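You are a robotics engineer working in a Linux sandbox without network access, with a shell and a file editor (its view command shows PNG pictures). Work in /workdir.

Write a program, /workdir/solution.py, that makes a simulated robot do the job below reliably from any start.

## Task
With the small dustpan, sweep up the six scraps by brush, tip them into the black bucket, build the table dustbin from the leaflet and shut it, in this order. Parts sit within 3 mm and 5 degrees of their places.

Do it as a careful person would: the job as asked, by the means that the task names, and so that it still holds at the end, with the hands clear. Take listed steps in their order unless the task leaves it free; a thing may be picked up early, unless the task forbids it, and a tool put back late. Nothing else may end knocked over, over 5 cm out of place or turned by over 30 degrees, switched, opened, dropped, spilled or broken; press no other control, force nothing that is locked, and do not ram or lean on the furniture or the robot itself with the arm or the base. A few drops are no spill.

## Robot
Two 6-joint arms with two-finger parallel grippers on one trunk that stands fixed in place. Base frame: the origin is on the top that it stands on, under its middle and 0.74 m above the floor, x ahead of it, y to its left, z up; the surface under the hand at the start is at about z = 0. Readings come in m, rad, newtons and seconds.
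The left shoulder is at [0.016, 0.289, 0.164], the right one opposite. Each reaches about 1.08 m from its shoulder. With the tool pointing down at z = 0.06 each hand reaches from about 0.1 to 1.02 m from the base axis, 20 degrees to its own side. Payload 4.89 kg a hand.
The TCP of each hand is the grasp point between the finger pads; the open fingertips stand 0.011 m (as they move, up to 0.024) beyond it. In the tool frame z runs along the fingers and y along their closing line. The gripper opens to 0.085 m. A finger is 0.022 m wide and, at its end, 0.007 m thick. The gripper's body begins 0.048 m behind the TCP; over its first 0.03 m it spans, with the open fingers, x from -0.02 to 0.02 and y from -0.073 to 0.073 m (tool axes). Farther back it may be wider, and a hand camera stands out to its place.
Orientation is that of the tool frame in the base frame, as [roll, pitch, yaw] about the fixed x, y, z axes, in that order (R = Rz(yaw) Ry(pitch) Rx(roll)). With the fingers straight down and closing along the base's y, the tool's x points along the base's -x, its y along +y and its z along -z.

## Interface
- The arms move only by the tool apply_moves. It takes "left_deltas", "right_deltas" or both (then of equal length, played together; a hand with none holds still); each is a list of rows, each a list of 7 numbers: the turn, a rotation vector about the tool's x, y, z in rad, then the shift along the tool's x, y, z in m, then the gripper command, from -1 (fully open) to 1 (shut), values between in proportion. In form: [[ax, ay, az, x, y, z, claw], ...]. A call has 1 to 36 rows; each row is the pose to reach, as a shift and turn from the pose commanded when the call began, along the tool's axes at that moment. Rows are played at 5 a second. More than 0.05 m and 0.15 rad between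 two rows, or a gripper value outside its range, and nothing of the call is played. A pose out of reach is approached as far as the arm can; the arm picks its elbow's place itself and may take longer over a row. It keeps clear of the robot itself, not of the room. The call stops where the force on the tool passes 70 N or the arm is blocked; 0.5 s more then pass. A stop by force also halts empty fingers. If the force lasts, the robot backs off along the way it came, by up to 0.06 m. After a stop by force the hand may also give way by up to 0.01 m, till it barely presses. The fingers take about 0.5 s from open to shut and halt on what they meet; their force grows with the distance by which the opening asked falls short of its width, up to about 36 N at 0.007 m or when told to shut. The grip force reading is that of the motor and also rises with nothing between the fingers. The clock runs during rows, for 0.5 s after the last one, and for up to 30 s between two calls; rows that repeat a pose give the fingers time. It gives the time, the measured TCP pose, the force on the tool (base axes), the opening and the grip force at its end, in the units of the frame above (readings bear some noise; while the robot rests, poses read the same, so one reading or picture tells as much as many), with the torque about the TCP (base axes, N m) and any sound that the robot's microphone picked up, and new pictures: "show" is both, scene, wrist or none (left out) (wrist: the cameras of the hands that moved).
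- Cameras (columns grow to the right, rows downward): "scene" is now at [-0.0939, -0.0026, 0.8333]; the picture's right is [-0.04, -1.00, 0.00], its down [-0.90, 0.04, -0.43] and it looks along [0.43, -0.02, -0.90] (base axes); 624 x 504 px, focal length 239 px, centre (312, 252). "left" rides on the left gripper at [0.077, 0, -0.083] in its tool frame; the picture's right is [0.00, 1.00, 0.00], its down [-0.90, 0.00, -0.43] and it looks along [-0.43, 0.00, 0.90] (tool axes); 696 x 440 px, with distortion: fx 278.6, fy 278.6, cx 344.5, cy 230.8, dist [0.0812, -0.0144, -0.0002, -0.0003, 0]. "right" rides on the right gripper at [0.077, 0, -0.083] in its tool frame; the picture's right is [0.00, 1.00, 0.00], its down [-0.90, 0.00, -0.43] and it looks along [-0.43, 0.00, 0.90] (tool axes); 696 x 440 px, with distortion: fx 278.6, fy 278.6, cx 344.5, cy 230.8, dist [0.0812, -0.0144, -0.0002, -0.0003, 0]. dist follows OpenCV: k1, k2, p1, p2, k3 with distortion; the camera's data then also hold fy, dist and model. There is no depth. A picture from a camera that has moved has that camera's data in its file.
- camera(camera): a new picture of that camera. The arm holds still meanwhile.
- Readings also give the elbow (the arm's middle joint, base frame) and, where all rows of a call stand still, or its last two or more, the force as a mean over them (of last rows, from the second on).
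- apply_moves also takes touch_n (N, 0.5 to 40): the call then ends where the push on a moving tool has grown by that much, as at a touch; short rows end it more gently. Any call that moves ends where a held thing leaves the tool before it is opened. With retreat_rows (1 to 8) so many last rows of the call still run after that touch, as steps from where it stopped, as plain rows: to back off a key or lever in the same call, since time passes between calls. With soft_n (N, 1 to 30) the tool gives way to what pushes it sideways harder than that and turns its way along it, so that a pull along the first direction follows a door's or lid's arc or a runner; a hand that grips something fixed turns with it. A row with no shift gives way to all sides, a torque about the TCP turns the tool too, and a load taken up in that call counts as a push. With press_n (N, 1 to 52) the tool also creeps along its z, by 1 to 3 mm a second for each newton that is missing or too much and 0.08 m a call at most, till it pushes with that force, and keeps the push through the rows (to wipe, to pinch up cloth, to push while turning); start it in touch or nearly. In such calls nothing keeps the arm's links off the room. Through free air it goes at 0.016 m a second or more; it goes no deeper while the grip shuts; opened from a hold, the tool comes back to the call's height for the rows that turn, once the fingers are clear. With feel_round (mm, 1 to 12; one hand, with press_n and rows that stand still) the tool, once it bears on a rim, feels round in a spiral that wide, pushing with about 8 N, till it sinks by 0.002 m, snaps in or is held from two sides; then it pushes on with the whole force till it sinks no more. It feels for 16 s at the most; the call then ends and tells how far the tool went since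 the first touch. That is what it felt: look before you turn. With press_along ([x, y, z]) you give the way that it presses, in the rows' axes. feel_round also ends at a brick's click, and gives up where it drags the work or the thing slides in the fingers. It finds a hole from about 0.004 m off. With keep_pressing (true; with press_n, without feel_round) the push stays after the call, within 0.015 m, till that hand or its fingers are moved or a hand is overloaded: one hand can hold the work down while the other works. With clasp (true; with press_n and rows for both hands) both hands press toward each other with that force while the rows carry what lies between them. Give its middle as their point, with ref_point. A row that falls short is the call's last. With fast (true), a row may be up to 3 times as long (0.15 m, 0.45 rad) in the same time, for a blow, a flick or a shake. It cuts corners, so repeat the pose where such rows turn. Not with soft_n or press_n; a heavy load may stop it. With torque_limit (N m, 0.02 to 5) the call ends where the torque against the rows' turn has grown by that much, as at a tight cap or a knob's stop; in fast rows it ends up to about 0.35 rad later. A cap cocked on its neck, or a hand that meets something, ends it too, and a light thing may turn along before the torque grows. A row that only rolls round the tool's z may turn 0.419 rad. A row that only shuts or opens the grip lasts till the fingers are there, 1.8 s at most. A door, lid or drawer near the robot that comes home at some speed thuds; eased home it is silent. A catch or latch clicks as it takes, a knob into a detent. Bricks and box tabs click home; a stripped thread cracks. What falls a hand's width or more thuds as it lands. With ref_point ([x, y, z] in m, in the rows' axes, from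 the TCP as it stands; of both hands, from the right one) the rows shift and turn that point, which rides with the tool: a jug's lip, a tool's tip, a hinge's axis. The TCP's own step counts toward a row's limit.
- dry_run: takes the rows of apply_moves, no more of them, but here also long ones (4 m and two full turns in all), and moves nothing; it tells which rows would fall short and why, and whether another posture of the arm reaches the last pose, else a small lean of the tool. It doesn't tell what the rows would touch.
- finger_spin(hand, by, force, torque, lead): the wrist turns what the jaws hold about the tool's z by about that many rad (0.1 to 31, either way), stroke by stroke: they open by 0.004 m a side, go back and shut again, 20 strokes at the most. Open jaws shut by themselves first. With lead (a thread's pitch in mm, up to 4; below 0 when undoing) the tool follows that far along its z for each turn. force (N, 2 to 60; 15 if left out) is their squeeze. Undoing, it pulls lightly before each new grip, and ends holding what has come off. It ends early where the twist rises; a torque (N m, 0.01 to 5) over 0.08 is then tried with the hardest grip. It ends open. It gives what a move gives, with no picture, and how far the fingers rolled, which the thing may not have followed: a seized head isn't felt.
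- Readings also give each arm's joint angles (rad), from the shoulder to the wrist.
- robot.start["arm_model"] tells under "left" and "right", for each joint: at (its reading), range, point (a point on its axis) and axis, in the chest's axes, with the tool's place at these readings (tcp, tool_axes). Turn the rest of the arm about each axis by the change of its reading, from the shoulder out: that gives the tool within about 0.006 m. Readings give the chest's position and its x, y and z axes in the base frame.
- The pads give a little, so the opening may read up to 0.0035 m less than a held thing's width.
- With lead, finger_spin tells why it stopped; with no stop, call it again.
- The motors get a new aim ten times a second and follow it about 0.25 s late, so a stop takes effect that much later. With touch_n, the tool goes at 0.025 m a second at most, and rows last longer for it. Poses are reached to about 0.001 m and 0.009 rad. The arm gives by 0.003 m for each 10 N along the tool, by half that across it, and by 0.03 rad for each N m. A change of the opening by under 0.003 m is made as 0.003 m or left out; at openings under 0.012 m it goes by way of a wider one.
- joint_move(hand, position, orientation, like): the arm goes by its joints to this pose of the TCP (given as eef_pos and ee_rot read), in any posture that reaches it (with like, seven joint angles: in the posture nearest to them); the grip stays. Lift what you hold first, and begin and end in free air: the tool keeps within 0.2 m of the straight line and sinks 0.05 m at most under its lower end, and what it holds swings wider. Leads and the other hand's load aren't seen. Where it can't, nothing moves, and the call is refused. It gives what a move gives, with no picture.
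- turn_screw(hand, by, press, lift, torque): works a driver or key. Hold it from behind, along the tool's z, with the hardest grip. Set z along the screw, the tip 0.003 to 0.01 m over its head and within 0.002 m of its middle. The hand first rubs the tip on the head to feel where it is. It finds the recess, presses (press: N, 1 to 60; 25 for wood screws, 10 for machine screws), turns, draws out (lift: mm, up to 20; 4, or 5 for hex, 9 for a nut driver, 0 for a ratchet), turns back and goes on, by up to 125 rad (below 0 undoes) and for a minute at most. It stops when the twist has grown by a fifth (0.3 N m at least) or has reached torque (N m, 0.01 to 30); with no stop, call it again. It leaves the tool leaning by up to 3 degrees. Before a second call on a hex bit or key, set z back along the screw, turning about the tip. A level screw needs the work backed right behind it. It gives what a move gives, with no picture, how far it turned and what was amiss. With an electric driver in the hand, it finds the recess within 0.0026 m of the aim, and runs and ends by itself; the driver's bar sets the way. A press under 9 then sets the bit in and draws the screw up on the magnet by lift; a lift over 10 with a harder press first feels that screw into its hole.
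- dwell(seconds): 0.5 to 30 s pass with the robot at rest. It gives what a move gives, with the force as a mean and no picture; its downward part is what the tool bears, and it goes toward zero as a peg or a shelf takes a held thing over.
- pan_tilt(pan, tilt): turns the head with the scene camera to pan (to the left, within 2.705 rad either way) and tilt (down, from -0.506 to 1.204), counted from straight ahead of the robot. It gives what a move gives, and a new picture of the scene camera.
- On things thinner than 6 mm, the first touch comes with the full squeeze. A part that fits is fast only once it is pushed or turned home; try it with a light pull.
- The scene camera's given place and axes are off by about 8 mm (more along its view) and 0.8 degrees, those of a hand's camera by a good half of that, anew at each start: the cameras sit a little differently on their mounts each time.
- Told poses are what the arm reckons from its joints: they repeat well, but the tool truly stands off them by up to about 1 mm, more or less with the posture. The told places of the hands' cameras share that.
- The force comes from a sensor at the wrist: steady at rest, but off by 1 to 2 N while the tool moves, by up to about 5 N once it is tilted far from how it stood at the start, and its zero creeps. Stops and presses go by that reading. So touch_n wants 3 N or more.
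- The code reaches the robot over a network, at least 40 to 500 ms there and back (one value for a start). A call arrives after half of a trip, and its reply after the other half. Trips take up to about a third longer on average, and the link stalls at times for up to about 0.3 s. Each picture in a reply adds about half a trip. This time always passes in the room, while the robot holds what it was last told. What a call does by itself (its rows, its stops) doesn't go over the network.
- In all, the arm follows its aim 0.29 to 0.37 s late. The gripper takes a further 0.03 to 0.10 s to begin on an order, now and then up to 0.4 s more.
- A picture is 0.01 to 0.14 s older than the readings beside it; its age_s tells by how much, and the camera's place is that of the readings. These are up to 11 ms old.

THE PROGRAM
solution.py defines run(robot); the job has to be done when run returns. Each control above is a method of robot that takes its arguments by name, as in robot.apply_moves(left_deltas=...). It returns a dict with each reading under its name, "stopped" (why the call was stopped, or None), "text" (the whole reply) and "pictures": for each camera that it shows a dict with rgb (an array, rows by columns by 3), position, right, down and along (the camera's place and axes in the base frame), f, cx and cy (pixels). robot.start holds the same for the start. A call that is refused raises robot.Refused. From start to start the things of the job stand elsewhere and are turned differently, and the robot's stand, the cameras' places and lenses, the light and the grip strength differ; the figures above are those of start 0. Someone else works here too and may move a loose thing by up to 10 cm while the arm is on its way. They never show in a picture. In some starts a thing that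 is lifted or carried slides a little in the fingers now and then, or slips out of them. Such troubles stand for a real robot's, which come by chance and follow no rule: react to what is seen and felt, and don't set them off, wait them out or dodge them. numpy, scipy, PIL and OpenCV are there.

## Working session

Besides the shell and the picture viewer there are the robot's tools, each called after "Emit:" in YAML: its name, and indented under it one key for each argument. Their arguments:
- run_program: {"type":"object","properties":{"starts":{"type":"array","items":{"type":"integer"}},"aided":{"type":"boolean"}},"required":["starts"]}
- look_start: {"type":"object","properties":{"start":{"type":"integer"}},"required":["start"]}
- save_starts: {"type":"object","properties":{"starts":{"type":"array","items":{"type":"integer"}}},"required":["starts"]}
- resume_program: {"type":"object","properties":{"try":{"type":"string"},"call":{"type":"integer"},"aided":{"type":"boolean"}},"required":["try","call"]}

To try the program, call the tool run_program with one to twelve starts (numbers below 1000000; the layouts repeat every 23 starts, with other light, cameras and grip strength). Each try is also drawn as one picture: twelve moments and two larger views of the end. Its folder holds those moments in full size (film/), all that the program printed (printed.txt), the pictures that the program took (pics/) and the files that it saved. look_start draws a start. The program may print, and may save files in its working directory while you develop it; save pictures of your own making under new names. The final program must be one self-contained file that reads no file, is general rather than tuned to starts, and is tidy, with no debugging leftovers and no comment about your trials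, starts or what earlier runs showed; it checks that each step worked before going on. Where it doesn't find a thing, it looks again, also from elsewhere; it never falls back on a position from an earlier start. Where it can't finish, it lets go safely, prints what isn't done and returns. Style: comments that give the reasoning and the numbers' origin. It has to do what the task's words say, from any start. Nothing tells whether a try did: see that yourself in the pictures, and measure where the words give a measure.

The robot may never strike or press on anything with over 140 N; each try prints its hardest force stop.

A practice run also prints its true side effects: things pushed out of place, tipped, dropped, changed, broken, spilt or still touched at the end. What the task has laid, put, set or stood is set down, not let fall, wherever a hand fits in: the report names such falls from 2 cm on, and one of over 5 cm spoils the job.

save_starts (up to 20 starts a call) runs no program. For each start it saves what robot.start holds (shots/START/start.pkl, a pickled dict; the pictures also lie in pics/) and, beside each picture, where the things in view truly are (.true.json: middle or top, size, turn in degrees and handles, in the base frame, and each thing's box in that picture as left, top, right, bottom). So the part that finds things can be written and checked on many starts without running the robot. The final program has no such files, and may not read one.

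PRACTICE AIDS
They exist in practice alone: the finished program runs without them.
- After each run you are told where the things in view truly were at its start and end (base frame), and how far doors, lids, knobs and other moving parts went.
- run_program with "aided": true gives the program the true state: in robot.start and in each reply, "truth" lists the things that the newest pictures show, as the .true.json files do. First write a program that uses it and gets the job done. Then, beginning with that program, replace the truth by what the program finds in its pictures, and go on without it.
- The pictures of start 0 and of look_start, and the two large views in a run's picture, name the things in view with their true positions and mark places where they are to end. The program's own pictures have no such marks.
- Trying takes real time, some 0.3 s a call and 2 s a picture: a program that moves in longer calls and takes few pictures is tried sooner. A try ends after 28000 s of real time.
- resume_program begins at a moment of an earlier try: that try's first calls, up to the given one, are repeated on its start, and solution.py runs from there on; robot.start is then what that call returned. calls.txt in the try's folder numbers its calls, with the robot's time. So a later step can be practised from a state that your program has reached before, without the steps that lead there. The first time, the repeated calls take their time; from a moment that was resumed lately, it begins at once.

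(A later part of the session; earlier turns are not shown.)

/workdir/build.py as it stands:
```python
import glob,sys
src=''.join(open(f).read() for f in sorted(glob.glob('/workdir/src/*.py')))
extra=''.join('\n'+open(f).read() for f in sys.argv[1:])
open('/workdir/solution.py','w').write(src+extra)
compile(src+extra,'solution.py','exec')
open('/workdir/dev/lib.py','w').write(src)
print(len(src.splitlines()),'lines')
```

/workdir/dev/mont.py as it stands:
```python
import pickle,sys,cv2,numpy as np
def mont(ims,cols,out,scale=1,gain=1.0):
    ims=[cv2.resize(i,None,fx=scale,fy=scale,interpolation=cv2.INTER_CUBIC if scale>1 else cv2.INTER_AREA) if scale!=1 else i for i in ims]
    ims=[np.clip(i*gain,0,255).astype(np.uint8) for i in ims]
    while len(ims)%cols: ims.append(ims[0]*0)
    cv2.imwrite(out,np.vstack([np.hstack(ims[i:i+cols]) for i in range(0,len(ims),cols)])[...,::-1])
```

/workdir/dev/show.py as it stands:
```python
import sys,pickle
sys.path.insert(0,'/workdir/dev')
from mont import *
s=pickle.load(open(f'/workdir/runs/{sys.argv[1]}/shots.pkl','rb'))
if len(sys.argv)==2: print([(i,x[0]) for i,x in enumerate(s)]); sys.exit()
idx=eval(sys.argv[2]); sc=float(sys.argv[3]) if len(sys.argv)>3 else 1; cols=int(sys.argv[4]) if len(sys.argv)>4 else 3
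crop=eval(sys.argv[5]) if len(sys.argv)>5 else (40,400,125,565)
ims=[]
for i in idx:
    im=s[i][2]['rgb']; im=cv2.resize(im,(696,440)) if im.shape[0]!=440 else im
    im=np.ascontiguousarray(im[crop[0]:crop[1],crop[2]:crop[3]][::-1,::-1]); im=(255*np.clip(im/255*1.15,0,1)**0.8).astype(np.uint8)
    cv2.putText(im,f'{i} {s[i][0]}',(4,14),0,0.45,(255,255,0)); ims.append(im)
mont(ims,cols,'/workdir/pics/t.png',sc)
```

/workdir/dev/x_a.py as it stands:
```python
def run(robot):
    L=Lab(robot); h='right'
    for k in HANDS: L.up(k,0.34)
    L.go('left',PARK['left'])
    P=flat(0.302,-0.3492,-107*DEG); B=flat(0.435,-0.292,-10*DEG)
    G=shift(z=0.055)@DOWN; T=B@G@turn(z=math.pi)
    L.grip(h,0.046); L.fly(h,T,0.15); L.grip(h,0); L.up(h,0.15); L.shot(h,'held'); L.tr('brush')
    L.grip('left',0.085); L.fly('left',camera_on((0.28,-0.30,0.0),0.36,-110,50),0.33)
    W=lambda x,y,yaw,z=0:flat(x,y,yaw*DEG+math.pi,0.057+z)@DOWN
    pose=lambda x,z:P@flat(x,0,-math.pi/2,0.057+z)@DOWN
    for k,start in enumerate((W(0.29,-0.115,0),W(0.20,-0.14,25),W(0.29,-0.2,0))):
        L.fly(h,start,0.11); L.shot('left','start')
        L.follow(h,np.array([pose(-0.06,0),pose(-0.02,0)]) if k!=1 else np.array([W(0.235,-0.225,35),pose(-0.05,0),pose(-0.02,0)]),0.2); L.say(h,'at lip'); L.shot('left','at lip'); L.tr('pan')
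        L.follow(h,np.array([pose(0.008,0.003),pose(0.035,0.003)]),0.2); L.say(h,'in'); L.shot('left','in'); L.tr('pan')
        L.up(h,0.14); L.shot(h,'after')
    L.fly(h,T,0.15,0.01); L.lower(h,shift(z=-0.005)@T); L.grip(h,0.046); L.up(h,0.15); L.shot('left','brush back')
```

Emit:
run_program:
  starts: [2]
  aided: true

```text
start 2: the program ran to its end; ended at 65 s after 38 calls; force stops 1, the hardest at 76 N; side effects: none; picture: runs/020_start2/film.png
truly, at the start (base frame, m): small dustpan middle [0.277, -0.431, 0.02], turned 163.0 degrees; black bucket middle [0.258, 0.391, 0.057], turned 120.0 degrees; bin plinth middle [0.218, 0.0, 0.011], turned -125.0 degrees; small bag roll middle [0.356, 0.044, 0.013], turned -116.0 degrees; small bag roll middle [0.367, -0.257, 0.013], turned -55.0 degrees; charcoal pod middle [0.367, 0.3, 0.012], turned -115.0 degrees; liner hoop middle [0.401, 0.17, 0.006], turned -110.0 degrees; bin shell middle [0.245, 0.188, 0.069], turned 87.0 degrees; lid collar middle [0.536, 0.39, 0.018], turned 161.0 degrees; brush comb middle [0.438, -0.235, 0.011], turned -85.0 degrees; brush hook middle [0.397, -0.028, 0.012], turned 20.0 degrees; label clip middle [0.361, -0.094, 0.009], turned 104.0 degrees; leaflet middle [0.614, 0.018, 0.133], turned -90.0 degrees; table bin lid middle [0.513, 0.323, 0.085], turned to 96.0 degrees (shut 0.0, open 96.0); hand brush middle [0.435, -0.292, 0.042], turned -10.0 degrees; bristles middle [0.433, -0.301, 0.015], turned to -0.0 degrees (shut -45.0, open 45.0)
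truly, at the end (base frame, m): small dustpan middle [0.277, -0.431, 0.02], turned 163.0 degrees; black bucket middle [0.258, 0.391, 0.057], turned 120.0 degrees; bin plinth middle [0.218, 0.0, 0.011], turned -125.0 degrees; small bag roll middle [0.356, 0.044, 0.013], turned -116.0 degrees; small bag roll middle [0.367, -0.257, 0.013], turned -55.0 degrees; charcoal pod middle [0.367, 0.3, 0.012], turned -115.0 degrees; liner hoop middle [0.401, 0.17, 0.006], turned -110.0 degrees; bin shell middle [0.245, 0.188, 0.069], turned 87.0 degrees; lid collar middle [0.536, 0.39, 0.018], turned 161.0 degrees; brush comb middle [0.438, -0.235, 0.011], turned -85.0 degrees; brush hook middle [0.397, -0.028, 0.012], turned 20.0 degrees; label clip middle [0.361, -0.094, 0.009], turned 104.0 degrees; hand brush middle [0.438, -0.279, 0.042], turned -11.0 degrees; bristles middle [0.437, -0.287, 0.015], turned to 0.7 degrees (shut -45.0, open 45.0); bristles middle [0.44, -0.271, 0.015], turned to -0.7 degrees (shut -45.0, open 45.0); paper crumb middle [0.304, -0.133, 0.007], turned 25.0 degrees
truly, parts that move: table bin lid turns from 0 (shut) to 96 (open) degrees: 96 at the start, 96 to 96 on the way, 96 at the end; bristles turns from -45 (shut) to 45 (open) degrees: -0 at the start, -0 to -0 on the way, -0 at the end; bristles turns from -45 (shut) to 45 (open) degrees: -0 at the start, -0 to -0 on the way, -0 at the end; bristles turns from -45 (shut) to 45 (open) degrees: -0 at the start, -0 to -0 on the way, -0 at the end; bristles turns from -45 (shut) to 45 (open) degrees: -1.1 at the start, -1.1 to -1.1 on the way, -1.1 at the end; bristles turns from -45 (shut) to 45 (open) degrees: -0.2 at the start, -0.2 to -0.2 on the way, -0.2 at the end; bristles turns from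 -45 (shut) to 45 (open) degrees: 0.7 at the start, 0.7 to 0.7 on the way, 0.7 at the end; bristles turns from -45 (shut) to 45 (open) degrees: -0.7 at the start, -0.7 to -0.7 on the way, -0.7 at the end
```

```bash
cd /workdir; ./lg | cut -c1-200| head -50; python3 dev/show.py 020_start2 "range(1,13)" 1.05 4 "(100,380,125,565)"
```

```text
no path right [0.435, -0.292, 0.15] [-0.016, -0.1639, 2.244, 2.08, 1.5708, -2.9831]
   truth brush comb [0.438, -0.235, 0.011] -85.0 0 [0.0, 0.022] 
   truth brush hook [0.397, -0.028, 0.012] 20.0 0 [0.0, 0.024] 
   truth hand brush [0.435, -0.292, 0.042] -10.0 0 [0.03, 0.054] 
   TEXT 10 right hand out of reach, approached as far as the arm can: row 20 (row 20: the arm would meet the other arm; short by 0.018 m and 0.105 rad)
SHORT right 0.1322 0.6789
   TEXT 11 right hand out of reach, approached as far as the arm can: row 1 (row 1: the arm would meet the other arm; short by 0.009 m and 0.035 rad)
SHORT right 0.1633 0.6771
   TEXT 13 stopped in row 6 (left hand): the force on the tool passed its limit at 76 N (the readings are from after the stop) (hand on the other arm); the commanded pose is now the measured one
13 at lip p [0.3932, -0.1676, 0.1628] gap 0.0 gf 24.3 F [7.0, -5.6, 0.0] T [0.44, 0.29, 0.0]
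   truth small dustpan [0.277, -0.431, 0.02] 163.0 0 [0.0, 0.04] 
   TEXT 15 right hand out of reach, approached as far as the arm can: row 25 (row 25: joint 6 at its end (1 is at the shoulder); short by 0.004 m and 0.0 rad)
SHORT right 0.0412 0.0376
15 in p [0.3074, -0.3451, 0.0666] gap 0.0 gf 24.5 F [0.1, 0.3, -0.1] T [-0.04, 0.0, 0.01]
   truth small dustpan [0.277, -0.431, 0.02] 163.0 0 [0.0, 0.04] 
no path right [0.2, -0.14, 0.11] [0.6648, -0.3556, 2.4924, 2.1368, 1.5708, -2.9131]
   TEXT 20 right hand out of reach, approached as far as the arm can: row 3 (row 3: joint 6 at its end (1 is at the shoulder); short by 0.004 m and 0.035 rad)
SHORT right 0.1546 0.8585
21 at lip p [0.274, -0.4567, 0.1389] gap 0.0 gf 24.4 F [0.7, -0.2, -0.3] T [0.04, 0.08, 0.0]
   truth small dustpan [0.277, -0.431, 0.02] 163.0 0 [0.0, 0.04] 
   TEXT 23 right hand out of reach, approached as far as the arm can: row 27 (row 27: joint 6 at its end (1 is at the shoulder); short by 0.003 m and 0.035 rad)
SHORT right 0.018 0.1837
23 in p [0.2952, -0.3755, 0.0762] gap 0.0 gf 24.1 F [0.0, -0.2, 0.4] T [0.02, -0.01, 0.0]
   truth small dustpan [0.277, -0.431, 0.02] 163.0 0 [0.0, 0.04] 
no path right [0.29, -0.2, 0.11] [0.3286, -0.3368, 2.4818, 2.145, 1.5708, -2.813]
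28 at lip p [0.3074, -0.33, 0.0567] gap 0.0 gf 24.4 F [0.1, 0.1, 0.0] T [0.01, 0.01, 0.01]
   truth small dustpan [0.277, -0.431, 0.02] 163.0 0 [0.0, 0.04] 
   TEXT 30 right hand out of reach, approached as far as the arm can: row 3 (row 3: joint 6 at its end (1 is at the shoulder); short by 0.01 m and 0.0 rad)
SHORT right 0.0466 0.0071
30 in p [0.3048, -0.338, 0.0578] gap 0.0 gf 24.7 F [0.0, -0.3, -0.3] T [0.05, 0.0, 0.0]
   truth small dustpan [0.277, -0.431, 0.02] 163.0 0 [0.0, 0.04] 
no path right [0.435, -0.292, 0.15] [-0.016, -0.1639, 2.244, 2.08, 1.5708, -2.9831]
35 lower TOUCH p [0.4, -0.3043, 0.0772] gap 0.0 gf 23.9 F [0.9, -0.3, 0.1] T [0.06, 0.09, 0.0]
```

View /workdir/pics/t.png

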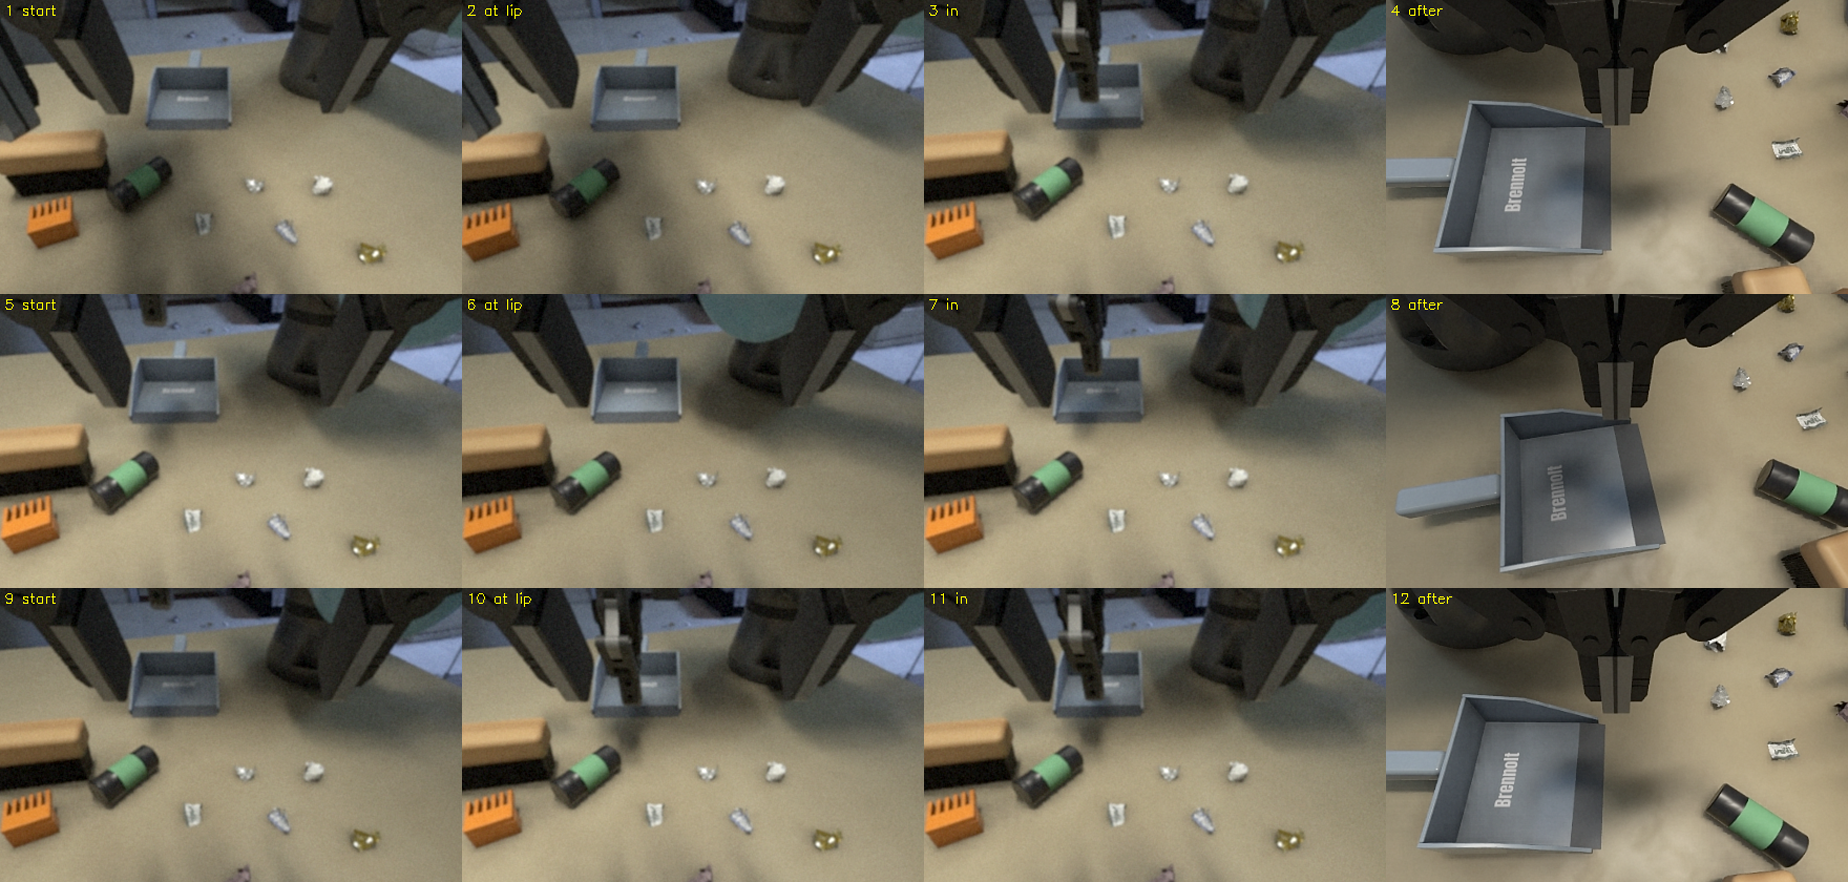

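```bash
cd /workdir; sed -i 's/T=B@G@turn(z=math.pi)/T=B@G/; s/yaw\*DEG+math.pi/yaw*DEG/; s/flat(x,0,-math.pi\/2/flat(x,0,math.pi\/2/; s/camera_on((0.28,-0.30,0.0),0.36,-110,50)/camera_at(0.33,0.08,0.22,-95,60)/' dev/x_a.py; python3 build.py dev/x_lab.py dev/x_a.py
```

```text
313 lines
```

Emit:
run_program:
  starts: [2]
  aided: true

```text
start 2: the program ran to its end; ended at 75 s after 47 calls; force stops 0; side effects: none; picture: runs/021_start2/film.png
truly, at the start (base frame, m): small dustpan middle [0.277, -0.431, 0.02], turned 163.0 degrees; black bucket middle [0.258, 0.391, 0.057], turned 120.0 degrees; bin plinth middle [0.218, 0.0, 0.011], turned -125.0 degrees; small bag roll middle [0.356, 0.044, 0.013], turned -116.0 degrees; small bag roll middle [0.367, -0.257, 0.013], turned -55.0 degrees; charcoal pod middle [0.367, 0.3, 0.012], turned -115.0 degrees; liner hoop middle [0.401, 0.17, 0.006], turned -110.0 degrees; bin shell middle [0.245, 0.188, 0.069], turned 87.0 degrees; lid collar middle [0.536, 0.39, 0.018], turned 161.0 degrees; brush comb middle [0.438, -0.235, 0.011], turned -85.0 degrees; brush hook middle [0.397, -0.028, 0.012], turned 20.0 degrees; label clip middle [0.361, -0.094, 0.009], turned 104.0 degrees; leaflet middle [0.614, 0.018, 0.133], turned -90.0 degrees; table bin lid middle [0.513, 0.323, 0.085], turned to 96.0 degrees (shut 0.0, open 96.0); hand brush middle [0.435, -0.292, 0.042], turned -10.0 degrees; bristles middle [0.433, -0.301, 0.015], turned to -0.0 degrees (shut -45.0, open 45.0)
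truly, at the end (base frame, m): small dustpan middle [0.273, -0.448, 0.02], turned 164.0 degrees; black bucket middle [0.258, 0.391, 0.057], turned 120.0 degrees; bin plinth middle [0.218, 0.0, 0.011], turned -125.0 degrees; small bag roll middle [0.356, 0.044, 0.013], turned -116.0 degrees; small bag roll middle [0.382, -0.273, 0.013], turned -19.0 degrees; charcoal pod middle [0.367, 0.3, 0.012], turned -115.0 degrees; liner hoop middle [0.401, 0.17, 0.006], turned -110.0 degrees; bin shell middle [0.245, 0.188, 0.069], turned 87.0 degrees; lid collar middle [0.536, 0.39, 0.018], turned 161.0 degrees; brush comb middle [0.438, -0.235, 0.011], turned -85.0 degrees; brush hook middle [0.397, -0.028, 0.012], turned 20.0 degrees; label clip middle [0.361, -0.094, 0.009], turned 104.0 degrees; hand brush middle [0.437, -0.291, 0.042], turned -10.0 degrees; bristles middle [0.436, -0.3, 0.015], turned to 0.0 degrees (shut -45.0, open 45.0); bristles middle [0.438, -0.283, 0.015], turned to -0.0 degrees (shut -45.0, open 45.0); torn wrapper corner middle [0.309, -0.415, 0.009], turned 68.0 degrees
truly, parts that move: table bin lid turns from 0 (shut) to 96 (open) degrees: 96 at the start, 96 to 96 on the way, 96 at the end; bristles turns from -45 (shut) to 45 (open) degrees: -0 at the start, -0 to -0 on the way, -0 at the end; bristles turns from -45 (shut) to 45 (open) degrees: -0 at the start, -0 to -0 on the way, -0 at the end; bristles turns from -45 (shut) to 45 (open) degrees: -0 at the start, -0 to -0 on the way, -0 at the end; bristles turns from -45 (shut) to 45 (open) degrees: 0 at the start, 0 to 0 on the way, 0 at the end; bristles turns from -45 (shut) to 45 (open) degrees: -0.3 at the start, -0.3 to -0.3 on the way, -0.3 at the end; bristles turns from -45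 (shut) to 45 (open) degrees: 0 at the start, 0 to 0 on the way, 0 at the end; bristles turns from -45 (shut) to 45 (open) degrees: -0.3 at the start, -0.3 to -0.2 on the way, -0.2 at the end
```

```bash
cd /workdir; ./lg | cut -c1-200| head -50; python3 dev/show.py 021_start2 "[0,2,3,4,6,7,8,12]" 1.05 4 "(100,380,125,565)"
```

```text
   truth brush comb [0.438, -0.235, 0.011] -85.0 0 [0.0, 0.022] 
   truth brush hook [0.397, -0.028, 0.012] 20.0 0 [0.0, 0.024] 
   truth hand brush [0.435, -0.292, 0.137] -10.0 0 [0.125, 0.149] 
16 at lip p [0.3085, -0.3298, 0.0579] gap 0.034 gf 32.7 F [0.3, 1.5, 3.6] T [0.06, 0.09, -0.03]
   truth small dustpan [0.276, -0.432, 0.02] 162.0 0 [0.0, 0.04] 
18 in p [0.2928, -0.3824, 0.0605] gap 0.034 gf 33.1 F [0.4, 0.9, 1.0] T [-0.02, 0.02, 0.0]
   truth small dustpan [0.273, -0.448, 0.02] 164.0 0 [0.0, 0.04] 
26 at lip p [0.308, -0.3303, 0.057] gap 0.034 gf 32.5 F [0.4, 0.3, -0.7] T [-0.04, 0.04, 0.01]
   truth small dustpan [0.273, -0.448, 0.02] 164.0 0 [0.0, 0.04] 
28 in p [0.2923, -0.3829, 0.0597] gap 0.034 gf 33.7 F [0.0, 0.1, -0.7] T [0.0, -0.01, 0.0]
   truth small dustpan [0.273, -0.448, 0.02] 164.0 0 [0.0, 0.04] 
35 at lip p [0.3079, -0.3302, 0.057] gap 0.034 gf 32.4 F [-0.1, 0.3, -0.4] T [-0.05, -0.02, 0.0]
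   truth small dustpan [0.273, -0.448, 0.02] 164.0 0 [0.0, 0.04] 
37 in p [0.2924, -0.3826, 0.0593] gap 0.034 gf 33.1 F [0.5, 0.1, -1.2] T [-0.01, 0.07, 0.01]
   truth small dustpan [0.273, -0.448, 0.02] 164.0 0 [0.0, 0.04] 
44 lower TOUCH p [0.436, -0.2916, 0.0549] gap 0.034 gf 32.5 F [0.3, -0.1, 0.9] T [-0.02, -0.13, 0.01]
```

View /workdir/pics/t.png

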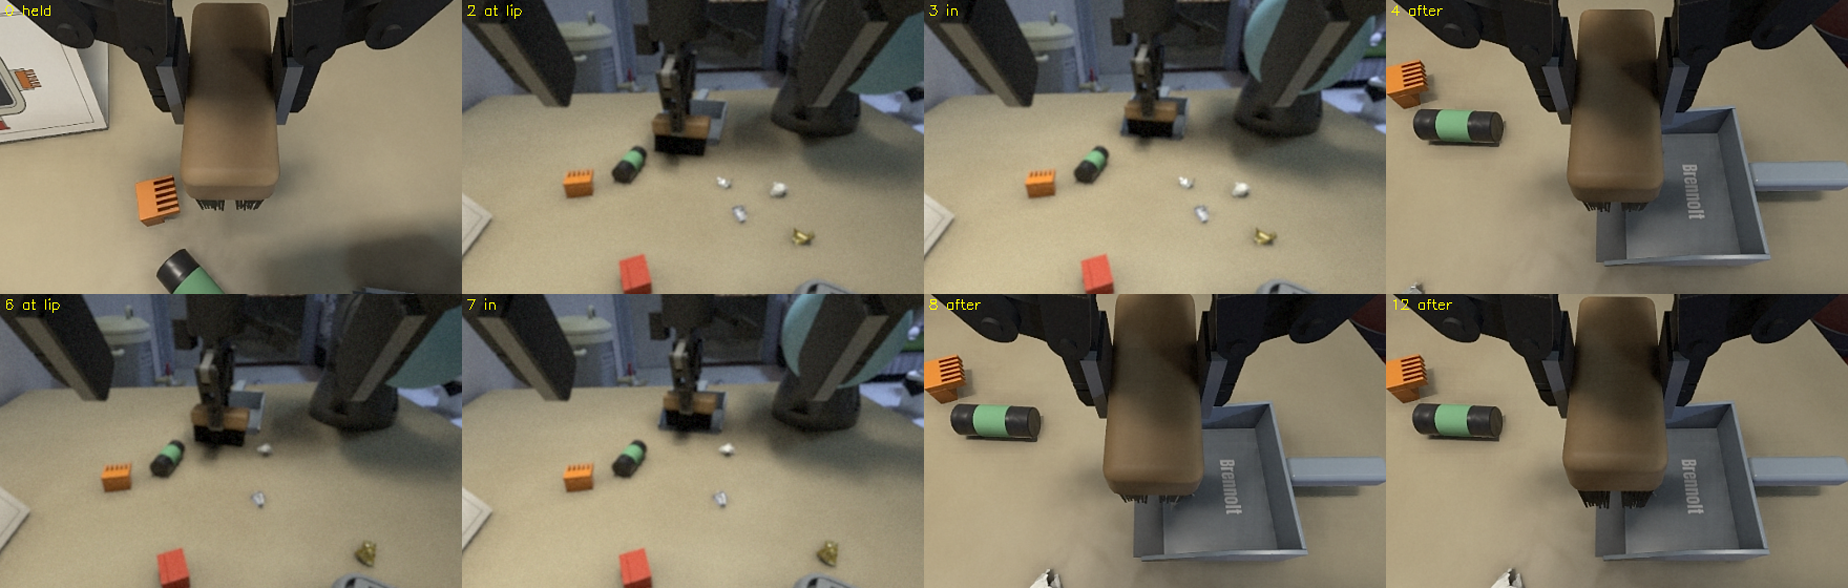

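```bash
cd /workdir
python3 - <<'E'
import pickle,sys,glob
sys.path.insert(0,'dev')
from mont import *
ims=[]
for k in range(23):
    s=pickle.load(open(glob.glob(f'runs/00[89]_start{k}/survey.pkl')[0],'rb'))
    ims.append(s[6 if k%2 else 12][1]['rgb'][:340,60:640])
mont(ims,5,'pics/t.png',0.65)
E
```

```text
(no output)
```

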